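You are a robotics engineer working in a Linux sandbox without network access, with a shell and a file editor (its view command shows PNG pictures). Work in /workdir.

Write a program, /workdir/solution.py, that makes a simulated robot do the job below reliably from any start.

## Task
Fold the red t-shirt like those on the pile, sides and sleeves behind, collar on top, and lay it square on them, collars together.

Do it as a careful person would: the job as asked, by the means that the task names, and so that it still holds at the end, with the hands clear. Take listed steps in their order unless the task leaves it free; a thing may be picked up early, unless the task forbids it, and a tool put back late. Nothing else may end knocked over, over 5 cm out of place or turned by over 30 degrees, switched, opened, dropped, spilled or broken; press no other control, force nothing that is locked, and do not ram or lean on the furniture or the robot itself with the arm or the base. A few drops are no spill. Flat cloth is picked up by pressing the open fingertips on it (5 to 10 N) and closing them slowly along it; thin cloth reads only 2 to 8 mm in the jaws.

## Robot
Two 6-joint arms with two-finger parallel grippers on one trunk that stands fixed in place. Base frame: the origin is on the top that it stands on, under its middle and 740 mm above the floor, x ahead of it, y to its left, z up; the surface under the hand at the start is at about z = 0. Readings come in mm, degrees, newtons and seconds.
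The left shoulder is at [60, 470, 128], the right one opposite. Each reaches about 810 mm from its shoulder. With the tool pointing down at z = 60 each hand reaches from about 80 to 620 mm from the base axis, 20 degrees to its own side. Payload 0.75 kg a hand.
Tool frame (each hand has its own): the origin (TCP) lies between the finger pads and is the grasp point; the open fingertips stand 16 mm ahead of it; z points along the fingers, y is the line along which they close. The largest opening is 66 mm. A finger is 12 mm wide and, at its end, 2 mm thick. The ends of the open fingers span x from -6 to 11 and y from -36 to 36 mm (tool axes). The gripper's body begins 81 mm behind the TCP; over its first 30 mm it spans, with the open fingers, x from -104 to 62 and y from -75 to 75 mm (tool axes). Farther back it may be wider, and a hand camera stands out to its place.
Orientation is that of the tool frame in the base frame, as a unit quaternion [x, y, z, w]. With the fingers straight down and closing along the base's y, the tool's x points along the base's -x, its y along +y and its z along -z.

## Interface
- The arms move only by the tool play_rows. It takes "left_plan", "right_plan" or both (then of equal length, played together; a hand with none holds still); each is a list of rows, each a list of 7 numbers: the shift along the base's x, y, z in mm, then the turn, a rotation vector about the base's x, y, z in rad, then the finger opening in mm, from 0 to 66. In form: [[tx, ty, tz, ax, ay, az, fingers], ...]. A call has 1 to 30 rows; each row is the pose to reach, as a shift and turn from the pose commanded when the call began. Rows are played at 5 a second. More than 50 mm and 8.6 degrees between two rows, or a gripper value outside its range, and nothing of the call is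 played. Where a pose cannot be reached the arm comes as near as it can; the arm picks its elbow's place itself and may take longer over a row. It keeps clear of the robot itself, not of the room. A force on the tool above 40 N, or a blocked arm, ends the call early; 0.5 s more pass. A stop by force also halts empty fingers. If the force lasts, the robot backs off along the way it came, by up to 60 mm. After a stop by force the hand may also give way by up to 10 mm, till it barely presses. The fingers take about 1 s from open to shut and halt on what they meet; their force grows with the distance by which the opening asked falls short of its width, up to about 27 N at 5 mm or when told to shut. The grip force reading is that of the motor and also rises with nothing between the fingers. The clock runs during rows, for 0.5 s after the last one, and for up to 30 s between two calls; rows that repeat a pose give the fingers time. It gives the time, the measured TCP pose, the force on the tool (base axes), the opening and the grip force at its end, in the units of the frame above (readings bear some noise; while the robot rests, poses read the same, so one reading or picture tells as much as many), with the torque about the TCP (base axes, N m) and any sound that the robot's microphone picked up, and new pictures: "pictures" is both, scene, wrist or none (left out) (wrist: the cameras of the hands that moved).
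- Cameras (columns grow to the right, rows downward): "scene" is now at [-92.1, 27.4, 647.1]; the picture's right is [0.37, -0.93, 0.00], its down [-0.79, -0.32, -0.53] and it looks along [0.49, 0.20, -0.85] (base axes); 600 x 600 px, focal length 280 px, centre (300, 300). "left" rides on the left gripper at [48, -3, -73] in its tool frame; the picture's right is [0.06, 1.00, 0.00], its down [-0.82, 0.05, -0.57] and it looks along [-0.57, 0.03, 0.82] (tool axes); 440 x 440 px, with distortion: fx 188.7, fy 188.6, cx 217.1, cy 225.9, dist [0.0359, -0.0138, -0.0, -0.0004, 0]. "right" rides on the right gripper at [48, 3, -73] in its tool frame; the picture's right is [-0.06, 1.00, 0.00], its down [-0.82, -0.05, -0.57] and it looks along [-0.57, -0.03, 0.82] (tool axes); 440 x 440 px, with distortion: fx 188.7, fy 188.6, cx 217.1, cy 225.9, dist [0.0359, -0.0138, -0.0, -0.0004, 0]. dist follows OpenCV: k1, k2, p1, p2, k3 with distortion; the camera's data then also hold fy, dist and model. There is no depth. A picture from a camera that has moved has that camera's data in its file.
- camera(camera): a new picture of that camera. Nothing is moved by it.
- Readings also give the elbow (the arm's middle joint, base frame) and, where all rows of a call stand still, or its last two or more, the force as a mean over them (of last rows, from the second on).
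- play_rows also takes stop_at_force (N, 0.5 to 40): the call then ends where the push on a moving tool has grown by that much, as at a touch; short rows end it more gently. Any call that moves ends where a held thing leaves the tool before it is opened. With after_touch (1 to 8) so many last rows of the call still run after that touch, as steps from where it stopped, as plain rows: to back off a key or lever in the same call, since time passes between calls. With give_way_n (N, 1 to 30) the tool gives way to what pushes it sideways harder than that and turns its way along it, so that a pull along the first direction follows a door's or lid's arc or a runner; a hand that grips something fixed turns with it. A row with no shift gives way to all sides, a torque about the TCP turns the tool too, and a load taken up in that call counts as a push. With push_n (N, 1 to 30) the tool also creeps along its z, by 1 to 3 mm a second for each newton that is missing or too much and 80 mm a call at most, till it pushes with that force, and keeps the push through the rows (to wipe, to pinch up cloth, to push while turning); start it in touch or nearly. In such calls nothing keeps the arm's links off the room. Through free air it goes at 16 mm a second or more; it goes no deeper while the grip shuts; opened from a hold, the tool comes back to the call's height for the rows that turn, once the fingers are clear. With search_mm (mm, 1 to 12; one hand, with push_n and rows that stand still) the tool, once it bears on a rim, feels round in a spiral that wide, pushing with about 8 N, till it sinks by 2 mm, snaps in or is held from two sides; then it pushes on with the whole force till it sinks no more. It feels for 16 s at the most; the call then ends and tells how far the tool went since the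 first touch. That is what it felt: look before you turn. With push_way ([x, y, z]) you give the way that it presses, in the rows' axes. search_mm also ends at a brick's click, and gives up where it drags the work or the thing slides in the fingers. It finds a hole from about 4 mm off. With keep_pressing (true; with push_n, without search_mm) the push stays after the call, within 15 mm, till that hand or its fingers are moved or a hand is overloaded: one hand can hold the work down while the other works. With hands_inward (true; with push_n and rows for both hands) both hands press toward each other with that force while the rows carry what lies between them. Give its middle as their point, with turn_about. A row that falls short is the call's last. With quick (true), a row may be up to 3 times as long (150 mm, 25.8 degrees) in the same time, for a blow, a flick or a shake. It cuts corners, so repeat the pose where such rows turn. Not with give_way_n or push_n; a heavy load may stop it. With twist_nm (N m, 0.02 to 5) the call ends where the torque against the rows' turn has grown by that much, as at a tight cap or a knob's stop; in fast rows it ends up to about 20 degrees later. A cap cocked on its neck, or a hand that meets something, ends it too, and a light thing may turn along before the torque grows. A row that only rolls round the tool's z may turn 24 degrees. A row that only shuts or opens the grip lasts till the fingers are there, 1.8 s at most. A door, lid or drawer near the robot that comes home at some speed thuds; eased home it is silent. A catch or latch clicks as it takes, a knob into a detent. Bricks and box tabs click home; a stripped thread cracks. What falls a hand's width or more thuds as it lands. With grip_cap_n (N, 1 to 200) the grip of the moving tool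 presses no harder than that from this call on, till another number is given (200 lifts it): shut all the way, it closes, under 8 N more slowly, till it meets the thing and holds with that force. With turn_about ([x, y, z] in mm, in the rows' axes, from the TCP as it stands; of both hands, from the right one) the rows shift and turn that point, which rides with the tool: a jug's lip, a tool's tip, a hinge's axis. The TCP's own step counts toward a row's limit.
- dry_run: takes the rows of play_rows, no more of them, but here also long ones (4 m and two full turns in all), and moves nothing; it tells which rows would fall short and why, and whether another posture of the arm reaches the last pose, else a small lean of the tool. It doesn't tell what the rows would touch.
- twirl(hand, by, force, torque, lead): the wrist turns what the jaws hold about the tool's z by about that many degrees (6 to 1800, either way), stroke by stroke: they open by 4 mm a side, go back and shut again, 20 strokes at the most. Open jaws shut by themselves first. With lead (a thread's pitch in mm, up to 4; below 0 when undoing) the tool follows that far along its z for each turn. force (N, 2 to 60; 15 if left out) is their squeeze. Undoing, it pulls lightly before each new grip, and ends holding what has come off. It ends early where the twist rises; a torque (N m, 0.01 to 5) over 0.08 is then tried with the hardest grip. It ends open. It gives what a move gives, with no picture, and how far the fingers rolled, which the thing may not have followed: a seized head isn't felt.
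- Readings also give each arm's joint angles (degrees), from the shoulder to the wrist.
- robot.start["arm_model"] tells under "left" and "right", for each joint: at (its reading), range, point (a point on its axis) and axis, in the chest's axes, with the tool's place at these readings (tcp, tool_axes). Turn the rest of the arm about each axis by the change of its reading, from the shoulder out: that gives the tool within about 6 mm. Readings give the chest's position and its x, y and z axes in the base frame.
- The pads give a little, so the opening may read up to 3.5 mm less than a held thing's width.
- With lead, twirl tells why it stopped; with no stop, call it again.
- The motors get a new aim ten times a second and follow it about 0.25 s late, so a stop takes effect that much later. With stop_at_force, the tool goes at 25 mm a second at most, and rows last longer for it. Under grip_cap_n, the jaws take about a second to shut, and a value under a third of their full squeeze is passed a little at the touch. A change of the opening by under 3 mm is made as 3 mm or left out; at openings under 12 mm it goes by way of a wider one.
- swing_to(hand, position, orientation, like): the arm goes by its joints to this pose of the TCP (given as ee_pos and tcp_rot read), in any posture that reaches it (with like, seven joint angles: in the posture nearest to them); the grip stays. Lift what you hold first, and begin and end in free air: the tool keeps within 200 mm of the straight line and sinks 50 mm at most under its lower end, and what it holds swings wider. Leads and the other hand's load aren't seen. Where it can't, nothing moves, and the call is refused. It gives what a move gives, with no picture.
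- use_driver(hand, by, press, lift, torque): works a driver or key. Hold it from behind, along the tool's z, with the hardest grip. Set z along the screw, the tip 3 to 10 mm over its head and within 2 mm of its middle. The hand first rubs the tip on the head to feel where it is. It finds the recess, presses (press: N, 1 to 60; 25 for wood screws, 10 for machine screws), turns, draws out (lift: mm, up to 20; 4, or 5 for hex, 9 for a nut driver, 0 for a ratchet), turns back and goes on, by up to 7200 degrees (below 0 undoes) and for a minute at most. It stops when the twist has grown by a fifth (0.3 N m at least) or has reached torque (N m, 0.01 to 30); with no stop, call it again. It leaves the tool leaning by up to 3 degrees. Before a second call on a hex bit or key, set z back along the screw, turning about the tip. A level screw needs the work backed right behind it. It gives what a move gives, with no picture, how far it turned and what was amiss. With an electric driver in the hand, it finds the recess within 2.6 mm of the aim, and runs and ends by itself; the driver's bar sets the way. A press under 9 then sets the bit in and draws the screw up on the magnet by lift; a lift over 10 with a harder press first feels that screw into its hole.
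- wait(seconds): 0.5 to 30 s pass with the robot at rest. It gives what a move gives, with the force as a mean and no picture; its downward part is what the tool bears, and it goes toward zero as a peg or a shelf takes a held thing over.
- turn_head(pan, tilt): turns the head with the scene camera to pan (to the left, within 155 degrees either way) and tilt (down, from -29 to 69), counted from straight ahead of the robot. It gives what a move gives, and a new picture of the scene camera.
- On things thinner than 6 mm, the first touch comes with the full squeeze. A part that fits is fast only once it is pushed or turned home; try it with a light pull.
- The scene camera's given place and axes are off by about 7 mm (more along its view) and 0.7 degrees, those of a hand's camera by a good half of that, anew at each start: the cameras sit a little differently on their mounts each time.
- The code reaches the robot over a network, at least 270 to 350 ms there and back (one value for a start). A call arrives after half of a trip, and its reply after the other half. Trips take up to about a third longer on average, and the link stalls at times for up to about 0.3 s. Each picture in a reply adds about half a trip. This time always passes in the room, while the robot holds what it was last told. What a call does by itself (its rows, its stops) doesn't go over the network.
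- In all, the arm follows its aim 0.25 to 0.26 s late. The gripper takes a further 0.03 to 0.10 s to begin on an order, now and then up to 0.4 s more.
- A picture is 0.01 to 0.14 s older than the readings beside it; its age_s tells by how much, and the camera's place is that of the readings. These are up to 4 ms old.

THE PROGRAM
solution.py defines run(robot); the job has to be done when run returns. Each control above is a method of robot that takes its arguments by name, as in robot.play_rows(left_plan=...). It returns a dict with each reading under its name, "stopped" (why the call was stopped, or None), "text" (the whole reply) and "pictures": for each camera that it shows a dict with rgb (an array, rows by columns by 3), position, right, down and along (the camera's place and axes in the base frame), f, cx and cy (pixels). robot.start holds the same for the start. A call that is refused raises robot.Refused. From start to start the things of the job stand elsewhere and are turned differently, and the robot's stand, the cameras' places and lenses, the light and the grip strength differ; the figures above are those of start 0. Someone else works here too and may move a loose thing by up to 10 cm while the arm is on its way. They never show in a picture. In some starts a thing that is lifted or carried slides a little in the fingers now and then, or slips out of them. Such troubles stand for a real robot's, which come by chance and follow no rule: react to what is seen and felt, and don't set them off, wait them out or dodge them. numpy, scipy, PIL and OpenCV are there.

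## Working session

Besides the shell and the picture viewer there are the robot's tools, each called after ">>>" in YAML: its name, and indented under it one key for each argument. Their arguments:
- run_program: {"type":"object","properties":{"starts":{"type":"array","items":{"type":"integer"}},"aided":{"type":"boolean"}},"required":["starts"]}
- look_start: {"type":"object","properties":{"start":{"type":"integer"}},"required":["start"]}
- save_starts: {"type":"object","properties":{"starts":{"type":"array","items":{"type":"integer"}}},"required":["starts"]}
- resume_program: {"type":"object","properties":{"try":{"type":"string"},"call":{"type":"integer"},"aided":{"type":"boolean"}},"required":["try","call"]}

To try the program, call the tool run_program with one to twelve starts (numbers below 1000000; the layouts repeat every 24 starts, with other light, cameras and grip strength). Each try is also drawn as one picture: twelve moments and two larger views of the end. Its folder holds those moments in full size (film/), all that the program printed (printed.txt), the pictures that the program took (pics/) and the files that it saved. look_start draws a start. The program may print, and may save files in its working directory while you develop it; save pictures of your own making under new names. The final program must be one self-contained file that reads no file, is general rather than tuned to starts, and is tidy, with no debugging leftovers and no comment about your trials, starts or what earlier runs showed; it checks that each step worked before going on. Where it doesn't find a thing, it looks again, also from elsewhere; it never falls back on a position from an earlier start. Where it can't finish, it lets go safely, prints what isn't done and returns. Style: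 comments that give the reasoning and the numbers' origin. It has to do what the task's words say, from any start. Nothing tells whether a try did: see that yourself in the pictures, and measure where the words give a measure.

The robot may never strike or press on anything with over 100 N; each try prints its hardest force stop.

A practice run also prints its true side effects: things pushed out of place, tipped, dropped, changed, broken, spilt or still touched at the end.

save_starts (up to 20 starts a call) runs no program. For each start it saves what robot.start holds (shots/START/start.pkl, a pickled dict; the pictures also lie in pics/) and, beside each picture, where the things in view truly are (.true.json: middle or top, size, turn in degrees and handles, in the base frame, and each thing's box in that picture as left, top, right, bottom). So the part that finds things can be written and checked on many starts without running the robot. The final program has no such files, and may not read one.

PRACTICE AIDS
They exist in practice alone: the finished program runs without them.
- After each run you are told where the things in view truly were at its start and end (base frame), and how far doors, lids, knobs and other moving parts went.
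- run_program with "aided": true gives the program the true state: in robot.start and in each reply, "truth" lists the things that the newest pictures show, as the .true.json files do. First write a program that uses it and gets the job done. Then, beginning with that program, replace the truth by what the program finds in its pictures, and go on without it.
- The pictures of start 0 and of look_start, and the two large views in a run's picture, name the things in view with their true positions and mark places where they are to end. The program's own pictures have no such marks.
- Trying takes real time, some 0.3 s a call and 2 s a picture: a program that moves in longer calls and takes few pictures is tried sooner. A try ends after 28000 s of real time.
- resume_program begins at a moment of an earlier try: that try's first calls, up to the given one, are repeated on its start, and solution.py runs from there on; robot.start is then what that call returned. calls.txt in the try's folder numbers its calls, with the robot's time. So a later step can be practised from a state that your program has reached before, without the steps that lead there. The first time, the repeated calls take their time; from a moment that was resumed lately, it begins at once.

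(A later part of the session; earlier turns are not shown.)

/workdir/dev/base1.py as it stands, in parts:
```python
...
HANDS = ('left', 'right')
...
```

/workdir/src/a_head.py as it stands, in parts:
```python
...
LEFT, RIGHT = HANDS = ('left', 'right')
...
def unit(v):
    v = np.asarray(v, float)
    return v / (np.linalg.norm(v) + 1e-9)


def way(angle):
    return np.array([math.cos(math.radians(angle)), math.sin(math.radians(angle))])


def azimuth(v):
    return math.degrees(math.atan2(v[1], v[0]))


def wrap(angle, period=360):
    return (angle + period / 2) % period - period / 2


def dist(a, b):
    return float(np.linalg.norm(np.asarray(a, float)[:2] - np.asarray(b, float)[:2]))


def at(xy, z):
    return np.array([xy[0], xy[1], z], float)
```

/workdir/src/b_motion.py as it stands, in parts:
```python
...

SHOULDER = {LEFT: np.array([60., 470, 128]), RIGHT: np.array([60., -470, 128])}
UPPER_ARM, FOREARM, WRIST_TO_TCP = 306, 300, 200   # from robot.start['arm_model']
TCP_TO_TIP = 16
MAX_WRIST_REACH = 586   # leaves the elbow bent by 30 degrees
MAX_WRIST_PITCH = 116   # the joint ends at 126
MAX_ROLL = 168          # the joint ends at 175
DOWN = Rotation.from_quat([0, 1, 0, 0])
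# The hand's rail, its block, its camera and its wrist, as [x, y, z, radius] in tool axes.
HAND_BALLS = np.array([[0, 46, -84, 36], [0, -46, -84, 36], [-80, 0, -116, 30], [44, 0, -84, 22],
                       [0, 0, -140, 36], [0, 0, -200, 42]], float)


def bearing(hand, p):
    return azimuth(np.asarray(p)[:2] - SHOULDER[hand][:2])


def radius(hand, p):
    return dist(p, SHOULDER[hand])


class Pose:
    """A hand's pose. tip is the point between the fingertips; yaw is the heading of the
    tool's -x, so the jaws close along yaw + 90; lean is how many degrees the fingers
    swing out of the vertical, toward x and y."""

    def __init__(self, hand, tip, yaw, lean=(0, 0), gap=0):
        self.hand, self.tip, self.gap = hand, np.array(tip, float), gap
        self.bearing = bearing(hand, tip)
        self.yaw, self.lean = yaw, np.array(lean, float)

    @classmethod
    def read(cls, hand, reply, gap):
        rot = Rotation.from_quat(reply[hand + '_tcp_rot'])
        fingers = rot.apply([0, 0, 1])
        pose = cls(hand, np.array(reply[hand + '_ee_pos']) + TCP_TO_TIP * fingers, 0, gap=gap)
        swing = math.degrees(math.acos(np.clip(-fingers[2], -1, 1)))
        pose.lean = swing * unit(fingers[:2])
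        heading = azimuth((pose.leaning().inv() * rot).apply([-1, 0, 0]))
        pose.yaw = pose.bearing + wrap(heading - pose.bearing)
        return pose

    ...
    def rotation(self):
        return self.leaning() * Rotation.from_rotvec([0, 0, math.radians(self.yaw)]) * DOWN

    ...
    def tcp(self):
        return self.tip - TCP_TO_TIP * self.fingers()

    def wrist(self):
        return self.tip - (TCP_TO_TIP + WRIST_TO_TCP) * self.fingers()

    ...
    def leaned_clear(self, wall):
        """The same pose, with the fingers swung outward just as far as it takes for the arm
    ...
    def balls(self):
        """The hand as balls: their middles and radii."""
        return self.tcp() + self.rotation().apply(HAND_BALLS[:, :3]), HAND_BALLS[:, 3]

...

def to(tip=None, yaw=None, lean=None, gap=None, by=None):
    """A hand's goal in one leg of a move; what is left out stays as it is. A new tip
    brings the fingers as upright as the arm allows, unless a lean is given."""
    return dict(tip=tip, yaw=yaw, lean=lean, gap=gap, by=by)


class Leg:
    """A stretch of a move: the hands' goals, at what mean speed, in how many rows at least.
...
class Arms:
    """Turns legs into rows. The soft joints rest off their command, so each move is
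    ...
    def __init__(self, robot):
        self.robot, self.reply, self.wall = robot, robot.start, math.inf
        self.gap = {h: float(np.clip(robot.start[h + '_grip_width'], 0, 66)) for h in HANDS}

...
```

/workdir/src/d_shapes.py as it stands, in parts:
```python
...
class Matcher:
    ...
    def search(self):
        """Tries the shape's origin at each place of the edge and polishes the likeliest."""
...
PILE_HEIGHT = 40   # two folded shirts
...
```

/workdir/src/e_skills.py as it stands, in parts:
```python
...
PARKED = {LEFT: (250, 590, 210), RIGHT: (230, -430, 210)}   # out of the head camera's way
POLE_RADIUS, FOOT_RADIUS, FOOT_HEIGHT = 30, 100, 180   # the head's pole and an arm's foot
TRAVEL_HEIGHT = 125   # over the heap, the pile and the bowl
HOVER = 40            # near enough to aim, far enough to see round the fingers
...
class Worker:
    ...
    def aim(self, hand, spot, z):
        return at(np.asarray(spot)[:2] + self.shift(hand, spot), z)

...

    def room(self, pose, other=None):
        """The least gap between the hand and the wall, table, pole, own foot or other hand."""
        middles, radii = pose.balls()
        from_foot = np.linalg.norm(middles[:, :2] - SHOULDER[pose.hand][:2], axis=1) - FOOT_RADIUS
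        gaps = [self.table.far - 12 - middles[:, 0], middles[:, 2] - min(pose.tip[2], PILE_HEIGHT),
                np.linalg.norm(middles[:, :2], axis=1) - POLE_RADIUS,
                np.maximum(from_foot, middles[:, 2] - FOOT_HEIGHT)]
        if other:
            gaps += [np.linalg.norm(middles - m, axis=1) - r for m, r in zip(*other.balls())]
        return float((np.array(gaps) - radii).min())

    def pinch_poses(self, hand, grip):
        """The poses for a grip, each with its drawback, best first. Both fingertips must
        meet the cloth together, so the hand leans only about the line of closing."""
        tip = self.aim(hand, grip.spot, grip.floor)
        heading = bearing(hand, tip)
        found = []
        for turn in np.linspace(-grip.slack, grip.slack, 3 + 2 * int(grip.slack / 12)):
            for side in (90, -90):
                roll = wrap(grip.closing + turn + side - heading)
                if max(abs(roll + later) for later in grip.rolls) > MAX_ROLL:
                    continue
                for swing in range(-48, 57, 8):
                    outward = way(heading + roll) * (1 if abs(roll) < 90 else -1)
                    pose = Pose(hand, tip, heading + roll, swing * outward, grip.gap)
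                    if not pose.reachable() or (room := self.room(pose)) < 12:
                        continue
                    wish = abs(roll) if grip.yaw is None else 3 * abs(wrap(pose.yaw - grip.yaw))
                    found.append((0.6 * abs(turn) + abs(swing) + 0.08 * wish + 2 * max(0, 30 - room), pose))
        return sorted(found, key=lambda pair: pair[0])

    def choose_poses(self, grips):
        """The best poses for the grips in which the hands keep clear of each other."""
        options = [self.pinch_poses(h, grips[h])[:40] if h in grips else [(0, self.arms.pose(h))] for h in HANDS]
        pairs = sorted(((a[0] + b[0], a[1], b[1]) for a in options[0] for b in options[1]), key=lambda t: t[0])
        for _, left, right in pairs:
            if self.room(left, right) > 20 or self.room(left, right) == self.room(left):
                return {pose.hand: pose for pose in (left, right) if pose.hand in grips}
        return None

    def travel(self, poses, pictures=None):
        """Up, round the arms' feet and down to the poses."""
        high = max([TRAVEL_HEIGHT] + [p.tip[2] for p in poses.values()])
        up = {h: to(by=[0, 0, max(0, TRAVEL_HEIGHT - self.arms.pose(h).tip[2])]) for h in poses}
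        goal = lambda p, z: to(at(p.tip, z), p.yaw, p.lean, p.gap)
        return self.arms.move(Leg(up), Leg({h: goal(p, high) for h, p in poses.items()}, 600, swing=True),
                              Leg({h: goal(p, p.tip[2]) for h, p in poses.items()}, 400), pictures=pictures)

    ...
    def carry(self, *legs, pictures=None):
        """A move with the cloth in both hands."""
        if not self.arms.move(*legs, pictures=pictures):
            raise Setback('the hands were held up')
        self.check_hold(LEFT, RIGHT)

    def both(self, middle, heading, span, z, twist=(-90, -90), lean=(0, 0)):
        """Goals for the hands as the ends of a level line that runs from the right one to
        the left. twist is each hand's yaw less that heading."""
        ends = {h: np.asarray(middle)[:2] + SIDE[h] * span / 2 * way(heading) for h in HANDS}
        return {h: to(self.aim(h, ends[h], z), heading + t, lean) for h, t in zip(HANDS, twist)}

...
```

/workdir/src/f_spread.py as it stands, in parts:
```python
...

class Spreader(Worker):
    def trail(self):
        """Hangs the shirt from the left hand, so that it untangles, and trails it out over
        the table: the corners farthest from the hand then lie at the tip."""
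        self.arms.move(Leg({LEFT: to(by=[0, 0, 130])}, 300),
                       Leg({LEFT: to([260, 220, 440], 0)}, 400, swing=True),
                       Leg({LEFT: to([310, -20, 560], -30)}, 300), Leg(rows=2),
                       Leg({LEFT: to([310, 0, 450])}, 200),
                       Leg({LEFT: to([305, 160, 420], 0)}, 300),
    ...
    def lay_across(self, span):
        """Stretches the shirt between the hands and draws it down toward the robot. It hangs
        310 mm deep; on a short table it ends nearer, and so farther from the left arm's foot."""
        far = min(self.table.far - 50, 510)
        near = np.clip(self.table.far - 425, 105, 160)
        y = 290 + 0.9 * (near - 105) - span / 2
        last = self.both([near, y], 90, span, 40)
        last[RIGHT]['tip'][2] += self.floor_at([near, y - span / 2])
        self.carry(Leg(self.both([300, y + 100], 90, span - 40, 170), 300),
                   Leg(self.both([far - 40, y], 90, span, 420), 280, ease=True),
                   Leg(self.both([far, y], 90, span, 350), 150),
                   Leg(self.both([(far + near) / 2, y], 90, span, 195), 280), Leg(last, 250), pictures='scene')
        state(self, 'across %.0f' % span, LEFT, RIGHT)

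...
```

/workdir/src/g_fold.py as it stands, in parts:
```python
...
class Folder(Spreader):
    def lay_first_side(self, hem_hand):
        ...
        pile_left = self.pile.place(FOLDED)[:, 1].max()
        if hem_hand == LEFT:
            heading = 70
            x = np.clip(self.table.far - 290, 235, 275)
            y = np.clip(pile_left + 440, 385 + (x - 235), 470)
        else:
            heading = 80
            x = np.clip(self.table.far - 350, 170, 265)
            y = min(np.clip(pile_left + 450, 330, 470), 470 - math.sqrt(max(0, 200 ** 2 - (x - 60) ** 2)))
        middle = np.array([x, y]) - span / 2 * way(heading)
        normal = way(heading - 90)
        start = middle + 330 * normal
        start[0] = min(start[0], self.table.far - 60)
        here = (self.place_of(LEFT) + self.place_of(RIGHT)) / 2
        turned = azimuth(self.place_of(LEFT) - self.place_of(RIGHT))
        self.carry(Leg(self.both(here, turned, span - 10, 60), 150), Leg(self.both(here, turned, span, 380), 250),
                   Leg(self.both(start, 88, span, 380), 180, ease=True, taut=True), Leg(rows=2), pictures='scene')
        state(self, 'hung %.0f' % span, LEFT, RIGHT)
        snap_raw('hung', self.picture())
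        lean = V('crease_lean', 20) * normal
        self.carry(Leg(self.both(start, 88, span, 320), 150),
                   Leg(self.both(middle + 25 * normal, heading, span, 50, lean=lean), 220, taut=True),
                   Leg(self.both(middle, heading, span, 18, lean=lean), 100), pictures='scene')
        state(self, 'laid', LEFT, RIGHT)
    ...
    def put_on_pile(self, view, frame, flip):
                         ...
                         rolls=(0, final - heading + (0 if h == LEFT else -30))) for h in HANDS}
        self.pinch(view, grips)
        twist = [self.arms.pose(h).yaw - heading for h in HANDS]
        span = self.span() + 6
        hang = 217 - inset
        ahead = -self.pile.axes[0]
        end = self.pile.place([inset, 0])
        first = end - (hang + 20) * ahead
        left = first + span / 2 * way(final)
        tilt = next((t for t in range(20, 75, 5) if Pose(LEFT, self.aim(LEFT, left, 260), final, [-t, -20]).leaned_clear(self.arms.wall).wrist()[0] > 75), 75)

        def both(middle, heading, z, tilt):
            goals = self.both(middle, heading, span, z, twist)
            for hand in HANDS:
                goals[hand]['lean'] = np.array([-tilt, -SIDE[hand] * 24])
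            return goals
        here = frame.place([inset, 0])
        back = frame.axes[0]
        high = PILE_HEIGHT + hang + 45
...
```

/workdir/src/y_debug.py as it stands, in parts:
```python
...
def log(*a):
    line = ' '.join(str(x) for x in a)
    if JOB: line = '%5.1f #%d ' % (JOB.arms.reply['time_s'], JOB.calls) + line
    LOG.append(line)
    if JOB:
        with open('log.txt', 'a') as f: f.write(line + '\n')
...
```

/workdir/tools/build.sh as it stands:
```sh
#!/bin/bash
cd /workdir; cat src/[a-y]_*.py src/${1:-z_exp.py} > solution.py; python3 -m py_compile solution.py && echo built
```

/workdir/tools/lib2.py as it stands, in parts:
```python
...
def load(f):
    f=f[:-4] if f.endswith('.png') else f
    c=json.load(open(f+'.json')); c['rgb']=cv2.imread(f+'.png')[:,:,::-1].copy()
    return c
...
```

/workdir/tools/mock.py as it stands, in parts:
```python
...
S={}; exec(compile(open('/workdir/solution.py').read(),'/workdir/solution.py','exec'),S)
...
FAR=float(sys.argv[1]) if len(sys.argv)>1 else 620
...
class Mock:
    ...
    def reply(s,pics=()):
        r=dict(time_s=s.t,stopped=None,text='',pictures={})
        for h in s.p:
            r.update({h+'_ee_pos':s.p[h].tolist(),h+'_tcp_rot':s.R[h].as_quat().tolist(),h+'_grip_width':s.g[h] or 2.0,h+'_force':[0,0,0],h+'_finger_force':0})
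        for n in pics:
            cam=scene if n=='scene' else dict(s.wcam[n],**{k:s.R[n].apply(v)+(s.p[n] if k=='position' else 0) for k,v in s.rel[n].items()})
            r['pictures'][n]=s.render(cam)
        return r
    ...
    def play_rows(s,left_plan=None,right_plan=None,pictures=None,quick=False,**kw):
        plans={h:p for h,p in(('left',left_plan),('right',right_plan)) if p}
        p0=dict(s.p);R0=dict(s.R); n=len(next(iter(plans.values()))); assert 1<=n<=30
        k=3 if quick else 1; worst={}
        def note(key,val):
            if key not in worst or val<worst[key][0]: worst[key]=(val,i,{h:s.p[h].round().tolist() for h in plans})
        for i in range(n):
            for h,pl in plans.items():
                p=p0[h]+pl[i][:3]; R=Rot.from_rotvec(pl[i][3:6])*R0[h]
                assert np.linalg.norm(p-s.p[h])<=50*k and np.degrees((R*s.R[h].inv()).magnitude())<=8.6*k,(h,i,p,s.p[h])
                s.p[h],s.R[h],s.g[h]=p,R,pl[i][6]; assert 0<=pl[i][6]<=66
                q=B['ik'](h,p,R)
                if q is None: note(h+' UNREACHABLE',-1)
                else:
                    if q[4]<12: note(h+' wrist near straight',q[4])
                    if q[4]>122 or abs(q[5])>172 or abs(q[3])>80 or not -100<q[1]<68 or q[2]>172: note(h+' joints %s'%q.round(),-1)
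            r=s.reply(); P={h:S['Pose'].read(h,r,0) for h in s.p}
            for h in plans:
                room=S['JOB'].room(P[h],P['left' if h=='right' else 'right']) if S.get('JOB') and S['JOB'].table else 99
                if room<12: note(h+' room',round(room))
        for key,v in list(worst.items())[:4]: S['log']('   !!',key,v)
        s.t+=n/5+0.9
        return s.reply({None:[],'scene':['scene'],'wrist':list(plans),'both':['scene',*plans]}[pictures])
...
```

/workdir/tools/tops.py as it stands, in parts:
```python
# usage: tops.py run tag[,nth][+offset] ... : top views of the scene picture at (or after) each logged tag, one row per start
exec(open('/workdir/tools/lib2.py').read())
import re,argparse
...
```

```bash
cd /workdir && python3 - <<'E'
s=open('src/f_spread.py').read()
s=s.replace('''        far = min(self.table.far - 50, 510)
        near = np.clip(self.table.far - 425, 105, 160)
        y = 290 + 0.9 * (near - 105) - span / 2
''','''        far = min(self.table.far - 50, 545)
        near = np.clip(self.table.far - 425, 105, 195)
        y = beside_left_foot(near) - span / 2
''')
s=s.replace('''class Spreader(Worker):''','''def beside_left_foot(x):
    """How far left the left hand can work at this x: 195 mm from its arm's foot."""
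    return SHOULDER[LEFT][1] - math.sqrt(max(0, 195 ** 2 - (x - SHOULDER[LEFT][0]) ** 2))


class Spreader(Worker):''')
open('src/f_spread.py','w').write(s)
s=open('src/g_fold.py').read()
s=s.replace("y = min(np.clip(pile_left + 450, 330, 470), 470 - math.sqrt(max(0, 200 ** 2 - (x - 60) ** 2)))","y = min(np.clip(pile_left + 450, 330, 470), beside_left_foot(x - 8))")
s=s.replace("self.carry(Leg(self.both(here, turned, span - 10, 60), 150), Leg(self.both(here, turned, span, 380), 250),","self.carry(Leg({h: to(by=[0, 0, 110]) for h in HANDS}, 180), Leg(self.both(here, turned, span, 380), 250),")
s=s.replace('''        tilt = next((t for t in range(20, 75, 5) if Pose(LEFT, self.aim(LEFT, left, 260), final, [-t, -20]).leaned_clear(self.arms.wall).wrist()[0] > 75), 75)
''','''        def clear(tilt):
            pose = Pose(LEFT, self.aim(LEFT, left, 250), final + twist[0], [-tilt, -24]).leaned_clear(self.arms.wall)
            return pose.wrist()[0] > 75 and self.room(pose) > 15
        tilt = next(filter(clear, range(20, 75, 5)), 75)
        log('tilt', tilt)
''')
open('src/g_fold.py','w').write(s)
s=open('src/e_skills.py').read()
s=s.replace("[:40] if h in grips","[:90] if h in grips")
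open('src/e_skills.py','w').write(s)
E
tools/build.sh; for a in "left 520 40 -230 0" "right 520 40 -230 0" "right 620 215 -131 14" "right 570 107 -203 -28" "left 670 243 -93 -23" "left 620 138 -198 28"; do set -- $a; echo == $a; FORCE="dict(hem_hand='$1')" python3 tools/mock.py $2 $3 $4 $5 2>&1 | grep -E "!!|SETB|Error|cpu|tilt|dragged|File" | cut -c1-170; done
```

```text
built
== left 520 40 -230 0
  1.5 #1    !! right room (9, 0, {'left': [303.0, 383.0, 296.0], 'right': [395.0, -469.0, 203.0]})
 14.9 #5    !! right room (10, 4, {'right': [454.0, -127.0, 167.0]})
 20.1 #7    !! left room (9, 13, {'left': [464.0, 284.0, 363.0], 'right': [464.0, -144.0, 362.0]})
 20.1 #7    !! right room (8, 13, {'left': [464.0, 284.0, 363.0], 'right': [464.0, -144.0, 362.0]})
 32.3 #11    !! left room (9, 13, {'left': [464.0, 282.0, 363.0], 'right': [464.0, -142.0, 362.0]})
 32.3 #11    !! right room (8, 13, {'left': [464.0, 282.0, 363.0], 'right': [464.0, -142.0, 362.0]})
 44.1 #15    !! left room (8, 20, {'left': [461.0, 286.0, 393.0], 'right': [448.0, -125.0, 393.0]})
 44.1 #15    !! right room (12, 20, {'left': [461.0, 286.0, 393.0], 'right': [448.0, -125.0, 393.0]})
 49.6 #16    !! left room (-2, 16, {'left': [230.0, 386.0, 33.0], 'right': [92.0, 8.0, 33.0]})
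 49.6 #16    !! right room (-30, 16, {'left': [230.0, 386.0, 33.0], 'right': [92.0, 8.0, 33.0]})
 53.9 #17    !! left room (-2, 0, {'left': [230.0, 386.0, 33.0], 'right': [92.0, 8.0, 33.0]})
 53.9 #17    !! right room (-30, 0, {'left': [230.0, 386.0, 33.0], 'right': [92.0, 8.0, 33.0]})
 55.4 #18    !! left room (2, 0, {'left': [230.0, 386.0, 140.0], 'right': [92.0, 8.0, 140.0]})
 55.4 #18    !! right room (-30, 0, {'left': [230.0, 386.0, 140.0], 'right': [92.0, 8.0, 140.0]})
 70.0 #24    !! left room (8, 4, {'left': [416.0, 351.0, 182.0], 'right': [281.0, -226.0, 183.0]})
 75.4 #26    !! right room (2, 3, {'left': [241.0, -29.0, 90.0], 'right': [118.0, -4.0, 90.0]})
 77.9 #27 dragged 140 real 3 l [ 189. -162.   75.] F[0 0 0] w2.0/0 r [  74. -121.   75.] F[0 0 0] w2.0/0
 77.9 #27    !! right room (2, 3, {'left': [235.0, -44.0, 110.0], 'right': [113.0, -20.0, 110.0]})
 91.0 #32 tilt 55
 99.4 #34    !! right room (-26, 8, {'left': [74.0, -158.0, 134.0], 'right': [71.0, -296.0, 134.0]})
102.9 #35    !! right room (3, 0, {'left': [124.0, -158.0, 75.0], 'right': [121.0, -296.0, 75.0]})
104.4 #36    !! right room (3, 0, {'left': [124.0, -157.0, 137.0], 'right': [121.0, -296.0, 138.0]})
104.4 #36    !! left room (8, 5, {'left': [410.0, 120.0, 167.0], 'right': [175.0, -327.0, 168.0]})
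cpu 3.6030917167663574
== right 520 40 -230 0
  1.5 #1    !! right room (9, 0, {'left': [303.0, 383.0, 296.0], 'right': [395.0, -469.0, 203.0]})
 14.9 #5    !! right room (10, 4, {'right': [454.0, -127.0, 167.0]})
 20.1 #7    !! left room (9, 13, {'left': [464.0, 284.0, 363.0], 'right': [464.0, -144.0, 362.0]})
 20.1 #7    !! right room (8, 13, {'left': [464.0, 284.0, 363.0], 'right': [464.0, -144.0, 362.0]})
 32.3 #11    !! left room (9, 13, {'left': [464.0, 284.0, 363.0], 'right': [464.0, -140.0, 362.0]})
 32.3 #11    !! right room (8, 13, {'left': [464.0, 284.0, 363.0], 'right': [464.0, -140.0, 362.0]})
 44.1 #15    !! left room (8, 19, {'left': [461.0, 255.0, 393.0], 'right': [448.0, -161.0, 393.0]})
 44.1 #15    !! right room (9, 19, {'left': [461.0, 255.0, 393.0], 'right': [448.0, -161.0, 393.0]})
 49.4 #16    !! left room (7, 15, {'left': [167.0, 306.0, 33.0], 'right': [96.0, -95.0, 33.0]})
 49.4 #16    !! right room (9, 0, {'left': [461.0, 255.0, 373.0], 'right': [448.0, -161.0, 373.0]})
 53.5 #17    !! left room (7, 0, {'left': [167.0, 306.0, 33.0], 'right': [96.0, -95.0, 33.0]})
 55.0 #18    !! left room (7, 0, {'left': [167.0, 306.0, 140.0], 'right': [96.0, -95.0, 140.0]})
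 57.1 #19    !! left room (8, 7, {'left': [459.0, 346.0, 165.0], 'right': [331.0, -236.0, 166.0]})
 71.4 #24    !! left room (8, 3, {'left': [410.0, 456.0, 197.0], 'right': [259.0, -331.0, 197.0]})
 74.5 #25    !! right wrist near straight (np.float64(7.871680989619945), 1, {'left': [245.0, -101.0, 27.0], 'right': [128.0, -106.0, 26.0]})
 79.1 #27 dragged 80 real 3 l [ 231. -191.   75.] F[0 0 0] w2.0/0 r [ 111. -170.   75.] F[0 0 0] w2.0/0
 92.4 #32 tilt 55
101.0 #34    !! right room (-32, 8, {'left': [71.0, -160.0, 134.0], 'right': [70.0, -302.0, 134.0]})
104.5 #35    !! right room (-6, 0, {'left': [121.0, -159.0, 75.0], 'right': [120.0, -302.0, 75.0]})
106.0 #36    !! right room (-3, 1, {'left': [176.0, -133.0, 141.0], 'right': [128.0, -305.0, 142.0]})
106.0 #36    !! left room (8, 6, {'left': [377.0, 59.0, 161.0], 'right': [164.0, -324.0, 162.0]})
cpu 3.4047183990478516
== right 620 215 -131 14
 50.0 #16    !! left room (-1, 15, {'left': [260.0, 425.0, 33.0], 'right': [189.0, 23.0, 33.0]})
 54.1 #17    !! left room (-1, 0, {'left': [260.0, 425.0, 33.0], 'right': [189.0, 23.0, 33.0]})
 80.1 #27 dragged 220 real 3 l [ 297. -211.   75.] F[0 0 0] w2.0/0 r [ 177. -190.   75.] F[0 0 0] w2.0/0
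 93.4 #32 tilt 20
cpu 3.315873384475708
== right 570 107 -203 -28
 20.1 #7    !! left room (8, 13, {'left': [512.0, 298.0, 363.0], 'right': [512.0, -130.0, 362.0]})
 20.1 #7    !! right room (8, 13, {'left': [512.0, 298.0, 363.0], 'right': [512.0, -130.0, 362.0]})
 32.3 #11    !! left room (8, 13, {'left': [512.0, 298.0, 363.0], 'right': [512.0, -127.0, 362.0]})
 32.3 #11    !! right room (8, 13, {'left': [512.0, 298.0, 363.0], 'right': [512.0, -127.0, 362.0]})
 44.1 #15    !! left room (9, 20, {'left': [509.0, 297.0, 393.0], 'right': [494.0, -122.0, 392.0]})
 49.6 #16    !! left room (-1, 15, {'left': [215.0, 349.0, 33.0], 'right': [144.0, -53.0, 33.0]})
 49.6 #16    !! right room (9, 2, {'left': [509.0, 297.0, 333.0], 'right': [496.0, -120.0, 333.0]})
 53.7 #17    !! left room (-1, 0, {'left': [215.0, 349.0, 33.0], 'right': [144.0, -53.0, 33.0]})
 71.4 #24    !! left room (11, 4, {'left': [447.0, 351.0, 183.0], 'right': [278.0, -262.0, 183.0]})
 79.3 #27 dragged 130 real 2 l [ 270. -198.   75.] F[0 0 0] w2.0/0 r [ 150. -177.   75.] F[0 0 0] w2.0/0
 92.6 #32 tilt 50
100.4 #34    !! right room (0, 8, {'left': [165.0, -151.0, 134.0], 'right': [105.0, -277.0, 134.0]})
103.9 #35    !! right room (8, 0, {'left': [208.0, -173.0, 73.0], 'right': [149.0, -300.0, 75.0]})
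105.4 #36    !! right room (8, 0, {'left': [208.0, -173.0, 136.0], 'right': [149.0, -300.0, 138.0]})
105.4 #36    !! left room (8, 3, {'left': [429.0, 76.0, 160.0], 'right': [185.0, -328.0, 162.0]})
cpu 3.2824718952178955
== left 670 243 -93 -23
 50.0 #16    !! left room (5, 16, {'left': [270.0, 466.0, 33.0], 'right': [132.0, 88.0, 33.0]})
 54.3 #17    !! left room (5, 0, {'left': [270.0, 466.0, 33.0], 'right': [132.0, 88.0, 33.0]})
 79.1 #27 dragged 220 real 3 l [ 200. -160.   75.] F[0 0 0] w2.0/0 r [  86. -118.   75.] F[0 0 0] w2.0/0
 92.2 #32 tilt 20
cpu 3.433046817779541
== left 620 138 -198 28
 50.0 #16    !! left room (5, 16, {'left': [270.0, 427.0, 33.0], 'right': [132.0, 48.0, 33.0]})
 54.3 #17    !! left room (5, 0, {'left': [270.0, 427.0, 33.0], 'right': [132.0, 48.0, 33.0]})
 78.9 #27 dragged 190 real 3 l [ 211. -171.   75.] F[0 0 0] w2.0/0 r [  96. -129.   75.] F[0 0 0] w2.0/0
 92.0 #32 tilt 25
cpu 3.4727776050567627
```

```bash
cd /workdir && cat > src/z_probe.py <<'E'


def run(robot):
    import json
    arms = Arms(robot)
    out = []
    def probe(tag, poses):
        h = poses[0].hand
        a = arms.pose(h)
        rows = [[float(v) for v in (*(p.tcp() - a.tcp()), *(p.rotation() * a.rotation().inv()).as_rotvec(), 40)] for p in poses]
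        try:
            t = robot.dry_run(**{h + '_plan': rows})['text']
        except robot.Refused as e:
            t = 'REFUSED ' + str(e)
        out.append(dict(tag=tag, poses=[[p.hand, p.tip.tolist(), p.yaw, p.lean.tolist()] for p in poses], text=t))
    for roll in (0, 45, 90, 160):
        for swing in (0, 20, 40):
            for z in (0, 80):
                probe(f'foot roll {roll} swing {swing} z {z}', [Pose(LEFT, at(SHOULDER[LEFT][:2] + r * way(-45), z), -45 + roll, swing * way(-45)) for r in range(320, 100, -10)])
    for z in (20, 120, 260):
        for yaw in (0, 90):
            for y in (0,):
                probe(f'pole hand z {z} yaw {yaw}', [Pose(RIGHT, [x, y, z], yaw) for x in range(200, -20, -10)])
    for z in (100, 260):
        for lean in ((0, -30), (-30, -30), (-50, -20)):
            probe(f'pole arm z {z} lean {lean}', [Pose(LEFT, [x, -160, z], 0, lean).leaned_clear(999) for x in range(140, -160, -10)])
    json.dump(out, open('probe.json', 'w'))
    print(out[0]['text'][:600])
E
tools/build.sh z_probe.py
```

```text
built
```

>>> run_program:
  starts: [3]

```text
start 3: the program ran to its end; ended at 13 s after 36 calls; force stops 0; side effects: none; picture: runs/009_start3/film.png
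truly, at the start (base frame, mm): red t-shirt middle [169.0, 197.0, 32.0], its own corners (two of the hem, then the upper outer ends) [[124.0, 209.0, 2.0], [165.0, 183.0, 1.0], [200.0, 110.0, 1.0], [182.0, 305.0, 4.0]], the middle of its top edge [224.0, 212.0, 2.0], 21% lying open; softener bottle middle [600.0, -510.0, 125.0], turned -98.0 degrees; laundry soap middle [610.0, -400.0, 18.0], turned -78.0 degrees; plastic bowl middle [540.0, 650.0, 48.0], turned -90.0 degrees; folded blue t-shirt middle [182.0, -163.0, 31.0], turned -92.0 degrees; folded green t-shirt middle [180.0, -174.0, 10.0], turned -95.0 degrees
truly, at the end (base frame, mm): red t-shirt middle [169.0, 197.0, 32.0], its own corners (two of the hem, then the upper outer ends) [[124.0, 209.0, 2.0], [165.0, 183.0, 1.0], [200.0, 110.0, 1.0], [182.0, 305.0, 4.0]], the middle of its top edge [224.0, 212.0, 2.0], 21% lying open; softener bottle middle [600.0, -510.0, 125.0], turned -98.0 degrees; laundry soap middle [610.0, -400.0, 18.0], turned -78.0 degrees; plastic bowl middle [540.0, 650.0, 48.0], turned -90.0 degrees; folded blue t-shirt middle [182.0, -163.0, 31.0], turned -92.0 degrees; folded green t-shirt middle [180.0, -174.0, 10.0], turned -95.0 degrees
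left hand would fall short: row 20, 21, 22 (row 20: the arm would meet the robot's body; short by 9.0 mm and 0.0 degrees; no clear posture reaches the last pose from here)
```

```bash
cd /workdir && cat > /tmp/m.py <<'E'
exec(open('/workdir/tools/lib2.py').read())
import re
for o in json.load(open('runs/009_start3/probe.json')):
    m=re.search(r'row ([\d, ]+)',o['text'])
    if not m: print(o['tag'],'|',o['text'][:60]); continue
    rows=[int(x) for x in m[1].replace(',',' ').split()]
    p=Pose(*o['poses'][rows[0]-1]); mid,r=p.balls()
    why=re.search(r'\(row \d+: ([^;]*)',o['text'])[1][-22:]
    if o['tag'].startswith('foot'):
        g=np.linalg.norm(mid[:,:2]-SHOULDER['left'][:2],axis=1)-r
        print(o['tag'],'| first r',round(radius('left',p.tip)),why,'gaps',g.round(),'bottoms',(mid[:,2]-r).round())
    else:
        g=np.linalg.norm(mid[:,:2],axis=1)-r
        print(o['tag'],'| rows',rows[0],rows[-1],len(rows),'x',p.tip[0],why,'gaps',g.round(),'z',mid[:,2].round(),'wrist',p.wrist().round())
E
python3 /tmp/m.py
```

```text
foot roll 0 swing 0 z 0 | first r 130  meet the robot's body gaps [102. 102. 180.  64.  94.  88.] bottoms [ 64.  64. 102.  78. 120. 174.]
foot roll 0 swing 0 z 80 | first r 110  meet the robot's body gaps [ 83.  83. 160.  44.  74.  68.] bottoms [144. 144. 182. 158. 200. 254.]
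foot roll 0 swing 20 z 0 | first r 200  meet the robot's body gaps [136. 136. 200. 102. 111.  84.] bottoms [ 58.  58. 121.  57. 111. 161.]
foot roll 0 swing 20 z 80 | first r 110  meet the robot's body gaps [ 53.  53. 110.  12.  21.  -6.] bottoms [138. 138. 201. 137. 191. 241.]
foot roll 0 swing 40 z 0 | first r 320 pose from this posture gaps [224. 224. 266. 200. 184. 139.] bottoms [ 41.  41. 123.  26.  84. 123.]
foot roll 0 swing 40 z 80 | first r 150  meet the robot's body gaps [ 61.  61.  96.  30.  14. -31.] bottoms [121. 121. 203. 106. 164. 203.]
foot roll 45 swing 0 z 0 | first r 170  meet the robot's body gaps [105. 169. 204. 120. 134. 128.] bottoms [ 64.  64. 102.  78. 120. 174.]
foot roll 45 swing 0 z 80 | first r 140  meet the robot's body gaps [ 76. 140. 175.  91. 104.  98.] bottoms [144. 144. 182. 158. 200. 254.]
foot roll 45 swing 20 z 0 | first r 200  meet the robot's body gaps [103. 163. 186. 118. 111.  84.] bottoms [ 47.  69. 113.  61. 111. 161.]
foot roll 45 swing 20 z 80 | first r 140  meet the robot's body gaps [ 46. 104. 128.  61.  51.  24.] bottoms [127. 149. 193. 141. 191. 241.]
foot roll 45 swing 40 z 0 | first r 320 pose from this posture gaps [197. 247. 254. 212. 184. 139.] bottoms [ 20.  62. 107.  35.  84. 123.]
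foot roll 45 swing 40 z 80 | first r 170  meet the robot's body gaps [ 51.  99. 110.  66.  34. -11.] bottoms [100. 142. 187. 115. 164. 203.]
foot roll 90 swing 0 z 0 | first r 170  meet the robot's body gaps [ 88. 180. 158. 154. 134. 128.] bottoms [ 64.  64. 102.  78. 120. 174.]
foot roll 90 swing 0 z 80 | first r 140  meet the robot's body gaps [ 58. 150. 131. 125. 104.  98.] bottoms [144. 144. 182. 158. 200. 254.]
foot roll 90 swing 20 z 0 | first r 220  meet the robot's body gaps [107. 193. 162. 169. 131. 104.] bottoms [ 42.  74.  94.  72. 111. 161.]
foot roll 90 swing 20 z 80 | first r 150  meet the robot's body gaps [ 37. 123. 102. 102.  61.  34.] bottoms [122. 154. 174. 152. 191. 241.]
foot roll 90 swing 40 z 0 | first r 320 pose from this posture gaps [184. 255. 218. 237. 184. 139.] bottoms [ 11.  70.  71.  55.  84. 123.]
foot roll 90 swing 40 z 80 | first r 180  meet the robot's body gaps [ 44. 115.  94. 102.  44.  -1.] bottoms [ 91. 150. 151. 135. 164. 203.]
foot roll 160 swing 0 z 0 | first r 140  meet the robot's body gaps [ 96. 126.  40. 160. 104.  98.] bottoms [ 64.  64. 102.  78. 120. 174.]
foot roll 160 swing 0 z 80 | first r 110  meet the robot's body gaps [ 68.  97.  14. 130.  74.  68.] bottoms [144. 144. 182. 158. 200. 254.]
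foot roll 160 swing 20 z 0 | first r 250  meet the robot's body gaps [170. 199. 107. 233. 161. 134.] bottoms [ 53.  63.  68.  86. 111. 161.]
foot roll 160 swing 20 z 80 | first r 150  meet the robot's body gaps [ 74. 102.  14. 133.  61.  34.] bottoms [133. 143. 148. 166. 191. 241.]
foot roll 160 swing 40 z 0 | first r 320 pose from this posture gaps [211. 235. 150. 266. 184. 139.] bottoms [ 30.  51.  23.  81.  84. 123.]
foot roll 160 swing 40 z 80 | first r 210  meet the robot's body gaps [104. 128.  43. 156.  74.  29.] bottoms [110. 131. 103. 161. 164. 203.]
pole hand z 20 yaw 0 | rows 14 22 9 x 70.0  meet the robot's body gaps [ 48.  48. 120.   4.  34.  28.] z [120. 120. 152. 120. 176. 236.] wrist [ 70.   0. 236.]
pole hand z 20 yaw 90 | rows 12 22 11 x 90.0  meet the robot's body gaps [  8. 100.  90.  78.  54.  48.] z [120. 120. 152. 120. 176. 236.] wrist [ 90.   0. 236.]
pole hand z 120 yaw 0 | rows 18 22 5 x 30.0  meet the robot's body gaps [ 19.  19.  80.  -8.  -6. -12.] z [220. 220. 252. 220. 276. 336.] wrist [ 30.   0. 336.]
pole hand z 120 yaw 90 | rows 16 22 7 x 50.0  meet the robot's body gaps [-32.  60.  64.  45.  14.   8.] z [220. 220. 252. 220. 276. 336.] wrist [ 50.   0. 336.]
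pole hand z 260 yaw 0 | rows 22 22 1 x -10.0  meet the robot's body gaps [ 11.  11.  40.  32. -26. -32.] z [360. 360. 392. 360. 416. 476.] wrist [-10.   0. 476.]
pole hand z 260 yaw 90 | rows 21 22 2 x 0.0  meet the robot's body gaps [ 10.  10.  50.  22. -36. -42.] z [360. 360. 392. 360. 416. 476.] wrist [  0.   0. 476.]
pole arm z 100 lean (0, -30) | rows 16 30 15 x -10.0  meet the robot's body gaps [ 35. 114.  87. 101.  47.  11.] z [164. 210. 214. 187. 235. 287.] wrist [-10. -52. 287.]
pole arm z 100 lean (-30, -30) | rows 26 30 5 x -110.0  meet the robot's body gaps [ 63. 126.  80. 124.  57.  15.] z [152. 196. 159. 195. 215. 259.] wrist [ -7. -57. 259.]
pole arm z 100 lean (-50, -20) | every row is in reach
pole arm z 260 lean (0, -30) | rows 23 30 8 x -80.0  meet the robot's body gaps [ 61. 114.  45. 130.  58.  32.] z [305. 366. 356. 337. 378. 423.] wrist [-72. -18. 423.]
pole arm z 260 lean (-30, -30) | every row is in reach
pole arm z 260 lean (-50, -20) | every row is in reach
```

```bash
cd /workdir && python3 -c "
import pickle,json
s=pickle.load(open('shots/3/start.pkl','rb'))
m=s['arm_model']['left']
for j in m['joints'] if 'joints' in m else m: print(j if not isinstance(j,str) else (j,m[j]))
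o=json.load(open('runs/009_start3/probe.json')); print(o[4]['text']); print(o[2]['text']); print(o[5]['text'])
B={}; exec(open('dev/base1.py').read(),B); exec(open('tools/lib2.py').read())
for k,i in ((4,0),(2,11),(2,12),(5,16),(5,17),(3,20),(3,21),(0,18),(0,19),(20,6),(20,7)):
    p=Pose(*o[k]['poses'][i]); print(o[k]['tag'],i+1,B['ik']('left',p.tcp(),p.rotation()).round())
"
```

```text
('at', [11.01, -5.26, 0.0, 89.22, -0.17, 96.96, 10.89])
('range', [[-175.0, 175.0], [-104.0, 70.0], [0.0, 0.0], [2.0, 178.0], [-175.0, 175.0], [-105.0, 126.0], [-175.0, 175.0]])
('point', [[60.0, 470.0, -48.0], [60.0, 470.0, 0.0], [60.0, 470.0, 0.0], [91.2, 463.9, 304.2], [286.4, 425.9, 325.3], [384.0, 407.0, 335.8], [382.4, 407.6, 231.1]])
('axis', [[0.0, 0.0, -1.0], [0.191, 0.9816, 0.0], [0.0, 0.0, 0.0], [0.191, 0.9816, 0.0], [-0.9761, 0.1899, -0.1053], [0.1907, 0.9816, 0.003], [0.0152, -0.006, 0.9999]])
('slides', [False, False, False, False, False, False, False])
('tcp', [381.1, 408.2, 136.1])
('tool_axes', [[-0.9999, 0.0009, 0.0144], [0.0009, 1.0, 0.006], [-0.0144, 0.006, -0.9999]])
left hand would fall short: row 1, 2, 3, 4, 5, 6, 7, 8, 9, 10, 11, 12, 13, 14, 15, 16, 17, 18, 19, 20, 21, 22 (row 1: the arm can't take that pose from this posture; short by 29.0 mm and 6.0 degrees; no clear posture reaches the last pose from here)
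left hand would fall short: row 13, 14, 15, 16, 17, 18, 19, 20, 21, 22 (row 13: the arm would meet the robot's body; short by 11.0 mm and 0.0 degrees; no clear posture reaches the last pose from here)
left hand would fall short: row 18, 19, 20, 21, 22 (row 18: the arm would meet the robot's body; short by 10.0 mm and 0.0 degrees; no clear posture reaches the last pose from here)
foot roll 0 swing 40 z 0 1 [ -45.   -3.  156.  180.   12. -180.]
foot roll 0 swing 20 z 0 12 [-45. -23. 162.   0.  21.   0.]
foot roll 0 swing 20 z 0 13 [-45. -26. 163.   0.  22.  -0.]
foot roll 0 swing 40 z 80 17 [-45. -77. 169.  -0.  48.   0.]
foot roll 0 swing 40 z 80 18 [-45. -82. 169.  -0.  53.   0.]
foot roll 0 swing 20 z 80 21 [-45. -67. 160.   0.  67.  -0.]
foot roll 0 swing 20 z 80 22 [-45. -71. 161.   0.  70.  -0.]
foot roll 0 swing 0 z 0 19 [-45. -26. 160.   0.  46.   0.]
foot roll 0 swing 0 z 0 20 [-45. -28. 161.  -0.  47.   0.]
foot roll 160 swing 20 z 0 7 [ -45.  -12.  153.    0.   20. -160.]
foot roll 160 swing 20 z 0 8 [ -45.  -14.  154.   -0.   20. -160.]
```

```bash
cd /workdir && python3 - <<'E'
s=open('src/b_motion.py').read()
a=s.index("SHOULDER = {"); b=s.index("def to(tip=None")
new='''SHOULDER = {LEFT: np.array([60., 470, 128]), RIGHT: np.array([60., -470, 128])}
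UPPER_ARM, FOREARM, WRIST_TO_TCP = 306, 300, 200   # from robot.start['arm_model']
TCP_TO_TIP = 16
MAX_WRIST_REACH = 586   # leaves the elbow bent by 30 degrees
WRIST_PITCH = 10, 116   # straight, the wrist has to flip; its joint ends at 126
MAX_ROLL = 168          # the joint ends at 175
DOWN = Rotation.from_quat([0, 1, 0, 0])
# The hand's rail, its block, its camera and its wrist, as [x, y, z, radius] in tool axes.
HAND_BALLS = np.array([[0, 46, -84, 36], [0, -46, -84, 36], [-80, 0, -116, 30], [44, 0, -84, 22],
                       [0, 0, -140, 36], [0, 0, -200, 42]], float)
FOREARM_RADIUS = 30
# The robot's own parts, as dry_run finds them: [radius, height] of an arm's foot and
# shoulder and of the pole's foot; the head's pole leans back.
ARM_FOOT, POLE_FOOT, POLE_RADIUS, POLE_SLOPE = ([100, 95], [65, 180]), [50, 85], 22, -0.18
LEAST_ROOM = 14
WALL_DOUBT = 12   # how much nearer the wall may be than it looks


def bearing(hand, p):
    return azimuth(np.asarray(p)[:2] - SHOULDER[hand][:2])


def radius(hand, p):
    return dist(p, SHOULDER[hand])


def norms(vectors):
    return np.linalg.norm(vectors, axis=-1)


def square_grid(half, step):
    marks = np.arange(-half, half + 1, step)
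    return np.stack(np.meshgrid(marks, marks), -1).reshape(-1, 2)


def leaning(lean):
    lean = np.radians(lean)
    return Rotation.from_rotvec(np.stack([lean[..., 1], -lean[..., 0], 0 * lean[..., 0]], -1))


class Pose:
    """A hand's pose. tip is the point between the fingertips; yaw is the heading of the
    tool's -x, so the jaws close along yaw + 90; lean is how many degrees the fingers
    swing out of the vertical, toward x and y."""

    def __init__(self, hand, tip, yaw, lean=(0, 0), gap=0):
        self.hand, self.tip, self.gap = hand, np.array(tip, float), gap
        self.bearing = bearing(hand, tip)
        self.yaw, self.lean = yaw, np.array(lean, float)

    @classmethod
    def read(cls, hand, reply, gap):
        rotation = Rotation.from_quat(reply[hand + '_tcp_rot'])
        fingers = rotation.apply([0, 0, 1])
        lean = math.degrees(math.acos(np.clip(-fingers[2], -1, 1))) * unit(fingers[:2])
        pose = cls(hand, np.array(reply[hand + '_ee_pos']) + TCP_TO_TIP * fingers, 0, lean, gap)
        heading = azimuth((leaning(lean).inv() * rotation).apply([-1, 0, 0]))
        pose.yaw = pose.bearing + wrap(heading - pose.bearing)
        return pose

    def rotation(self, lean=None):
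        return leaning(self.lean if lean is None else lean) * (Rotation.from_rotvec([0, 0, math.radians(self.yaw)]) * DOWN)

    def tcp(self):
        return self.tip - self.rotation().apply([0, 0, TCP_TO_TIP])

    def balls(self, lean=None):
        """The middles of HAND_BALLS, for one lean or for many."""
        offsets = HAND_BALLS[:, :3] - [0, 0, TCP_TO_TIP]
        return self.tip + np.einsum('...ij,kj->...ki', self.rotation(lean).as_matrix(), offsets)

    def margins(self, leans, wall):
        """For each lean: what the arm has to spare in reach (mm) and wrist angle (degrees),
        and the least gap between the arm and the wall, the table or the robot."""
        balls, shoulder = self.balls(leans), SHOULDER[self.hand]
        wrist = balls[:, -1]
        fingers, span = (self.tip - wrist) / (TCP_TO_TIP + WRIST_TO_TCP), wrist - shoulder
        slope = np.arctan2(norms(span[:, :2]), span[:, 2]) + np.arccos(np.minimum(norms(span) / (UPPER_ARM + FOREARM), 1))
        outward = span[:, :2] / norms(span[:, :2])[:, None]
        forearm, inward = (np.c_[np.sin(a)[:, None] * outward, np.cos(a)] for a in (slope, slope + np.pi / 2))
        pitch = np.degrees(np.arccos(np.clip((forearm * fingers).sum(1), -1, 1)))
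        bent = np.degrees(np.arcsin(np.clip((inward * fingers).sum(1), -1, 1)))
        spare = np.min([MAX_WRIST_REACH - norms(span), WRIST_PITCH[1] - pitch, bent - WRIST_PITCH[0]], axis=0)

        balls = np.concatenate([balls, wrist[:, None] - np.array([60, 120, 180])[:, None] * forearm[:, None]], 1)
        x, y, z = np.moveaxis(balls, -1, 0)
        post = lambda away, size: np.maximum(away - size[0], z - size[1])
        gaps = [wall - WALL_DOUBT - x, z - min(self.tip[2], PILE_HEIGHT), np.hypot(x - POLE_SLOPE * z, y) - POLE_RADIUS,
                post(np.hypot(x, y), POLE_FOOT), *(post(norms(balls[..., :2] - shoulder[:2]), size) for size in ARM_FOOT)]
        return spare, (np.min(gaps, axis=0) - np.r_[HAND_BALLS[:, 3], [FOREARM_RADIUS] * 3]).min(1)

    def leaned_clear(self, wall):
        """The same pose, leaning just so much more as it takes to reach and to keep clear."""
        best = self.lean
        for offsets in (np.zeros((1, 2)), square_grid(96, 6), square_grid(5, 1)):
            leans = best + offsets
            spare, room = self.margins(leans, wall)
            cost = norms(leans - self.lean) + 10 * np.maximum(0, -spare) + 3 * np.maximum(0, LEAST_ROOM - room)
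            if cost.min() == 0:
                return self
            best = leans[np.argmin(cost)]
        return Pose(self.hand, self.tip, self.yaw, best, self.gap)

    def gap_to(self, other):
        between = norms(self.balls()[:, None] - other.balls())
        return (between - HAND_BALLS[:, 3] - HAND_BALLS[:, 3:]).min()

    def toward(self, goal, part, swing=False):
        """Part of the way to the goal: straight, or swinging round the arm's foot."""
        mix = lambda a, b: a + part * (b - a)
        tip = mix(self.tip, goal.tip)
        if swing:
            out = mix(radius(self.hand, self.tip), radius(self.hand, goal.tip))
            tip[:2] = SHOULDER[self.hand][:2] + out * way(mix(self.bearing, goal.bearing))
        pose = Pose(self.hand, tip, mix(self.yaw, goal.yaw), mix(self.lean, goal.lean), goal.gap)
        pose.yaw = pose.bearing + np.clip(pose.yaw - pose.bearing, -MAX_ROLL, MAX_ROLL)
        return pose

    def moved(self, by):
        return Pose(self.hand, self.tip + by, self.yaw, self.lean, self.gap)


'''
s=s[:a]+new+s[b:]
s=s.replace("self.robot, self.reply, self.wall = robot, robot.start, math.inf","self.robot, self.reply, self.wall = robot, robot.start, 1000")
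open('src/b_motion.py','w').write(s)

s=open('src/e_skills.py').read()
s=s.replace("POLE_RADIUS, FOOT_RADIUS, FOOT_HEIGHT = 30, 100, 180   # the head's pole and an arm's foot\n","")
a=s.index("    def room(self"); b=s.index("    def travel(")
s=s[:a]+'''    def pinch_poses(self, hand, grip):
        """The poses for a grip, each with its drawback, best first. Both fingertips must
        meet the cloth together, so the hand leans only about the line of closing."""
        tip = self.aim(hand, grip.spot, grip.floor)
        heading = bearing(hand, tip)
        swings = np.arange(-56, 57, 7)
        found = []
        for turn in np.linspace(-grip.slack, grip.slack, 3 + 2 * int(grip.slack / 12)):
            for side in (90, -90):
                roll = wrap(grip.closing + turn + side - heading)
                if max(abs(roll + later) for later in grip.rolls) > MAX_ROLL:
                    continue
                yaw = heading + roll
                wish = abs(roll) if grip.yaw is None else 3 * abs(wrap(yaw - grip.yaw))
                leans = swings[:, None] * way(yaw)
                for lean, spare, room in zip(leans, *Pose(hand, tip, yaw).margins(leans, self.arms.wall)):
                    if spare > 0 and room > LEAST_ROOM:
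                        drawback = 0.6 * abs(turn) + norms(lean) + 0.08 * wish + 2 * max(0, 30 - room)
                        found.append((drawback, Pose(hand, tip, yaw, lean, grip.gap)))
        return sorted(found, key=lambda pair: pair[0])

    def choose_poses(self, grips):
        """The best poses for the grips in which the hands keep clear of each other."""
        options = [self.pinch_poses(h, grips[h])[:90] if h in grips else [(0, self.arms.pose(h))] for h in HANDS]
        pairs = sorted(((a[0] + b[0], a[1], b[1]) for a in options[0] for b in options[1]), key=lambda t: t[0])
        for _, left, right in pairs:
            if left.gap_to(right) > 25:
                return {pose.hand: pose for pose in (left, right) if pose.hand in grips}
        return None

'''+s[b:]
open('src/e_skills.py','w').write(s)

s=open('src/g_fold.py').read()
a=s.index("        left = first + span"); b=s.index("        def both(middle, heading, z, tilt)")
s=s[:a]+"        tilt = 15\n\n"+s[b:]
open('src/g_fold.py','w').write(s)

s=open('tools/mock.py').read()
s=s.replace('''                room=S['JOB'].room(P[h],P['left' if h=='right' else 'right']) if S.get('JOB') and S['JOB'].table else 99
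                if room<12: note(h+' room',round(room))''','''                room=P[h].margins(P[h].lean[None],FAR)[1][0]
                if room<10: note(h+' room',round(room))
            if P['left'].gap_to(P['right'])<15: note('hands',round(P['left'].gap_to(P['right'])))''')
s=s.replace("        s.t+=n/5+0.9","        if n>=29: S['log']('   .. rows',n)\n        s.t+=n/5+0.9")
open('tools/mock.py','w').write(s)
E
tools/build.sh; for a in "left 520 40 -230 0" "right 520 40 -230 0" "right 620 215 -131 14" "right 570 107 -203 -28" "left 670 243 -93 -23" "left 620 138 -198 28"; do set -- $a; echo == $a; FORCE="dict(hem_hand='$1')" python3 tools/mock.py $2 $3 $4 $5 2>&1 | grep -E "!!|\.\. rows|SETB|Error|cpu|tilt|File|^end" | cut -c1-170; done
```

```text
built
== left 520 40 -230 0
end 71.6  71.6 #24 SETBACK the hands cannot reach the cloth
  8.0 #4    .. rows 30
 71.6 #24 SETBACK the hands cannot reach the cloth
cpu 2.146451711654663
== right 520 40 -230 0
end 110.30000000000001 110.3 #37 end real 3
  8.0 #4    .. rows 30
cpu 3.322920799255371
== right 620 215 -131 14
end 107.9 107.9 #37 end real 3
  8.0 #4    .. rows 30
 99.8 #34    !! right joints [  34.    9.  109.   37.   79. -173.] (-1, 9, {'left': [245.0, -53.0, 122.0], 'right': [272.0, -187.0, 122.0]})
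 99.8 #34    !! right joints [  33.   12.  107.   37.   78. -174.] (-1, 10, {'left': [259.0, -49.0, 110.0], 'right': [285.0, -184.0, 110.0]})
 99.8 #34    !! right joints [  32.   15.  105.   37.   78. -175.] (-1, 11, {'left': [272.0, -46.0, 98.0], 'right': [298.0, -181.0, 98.0]})
 99.8 #34    !! right joints [  32.   19.  104.   37.   76. -178.] (-1, 12, {'left': [281.0, -43.0, 75.0], 'right': [307.0, -178.0, 75.0]})
103.3 #35    !! right joints [  32.   19.  104.   37.   76. -178.] (-1, 0, {'left': [281.0, -43.0, 75.0], 'right': [307.0, -178.0, 75.0]})
103.3 #35    !! right joints [  32.   16.  102.   37.   80. -175.] (-1, 1, {'left': [281.0, -43.0, 105.0], 'right': [307.0, -178.0, 105.0]})
cpu 3.351482629776001
== right 570 107 -203 -28
end 108.7 108.7 #37 end real 4
  8.0 #4    .. rows 30
cpu 3.6205828189849854
== left 670 243 -93 -23
end 108.10000000000001 108.1 #37 end real 4
  8.0 #4    .. rows 30
cpu 3.6992335319519043
== left 620 138 -198 28
end 107.7 107.7 #37 end real 4
  8.0 #4    .. rows 30
cpu 3.688722610473633
```

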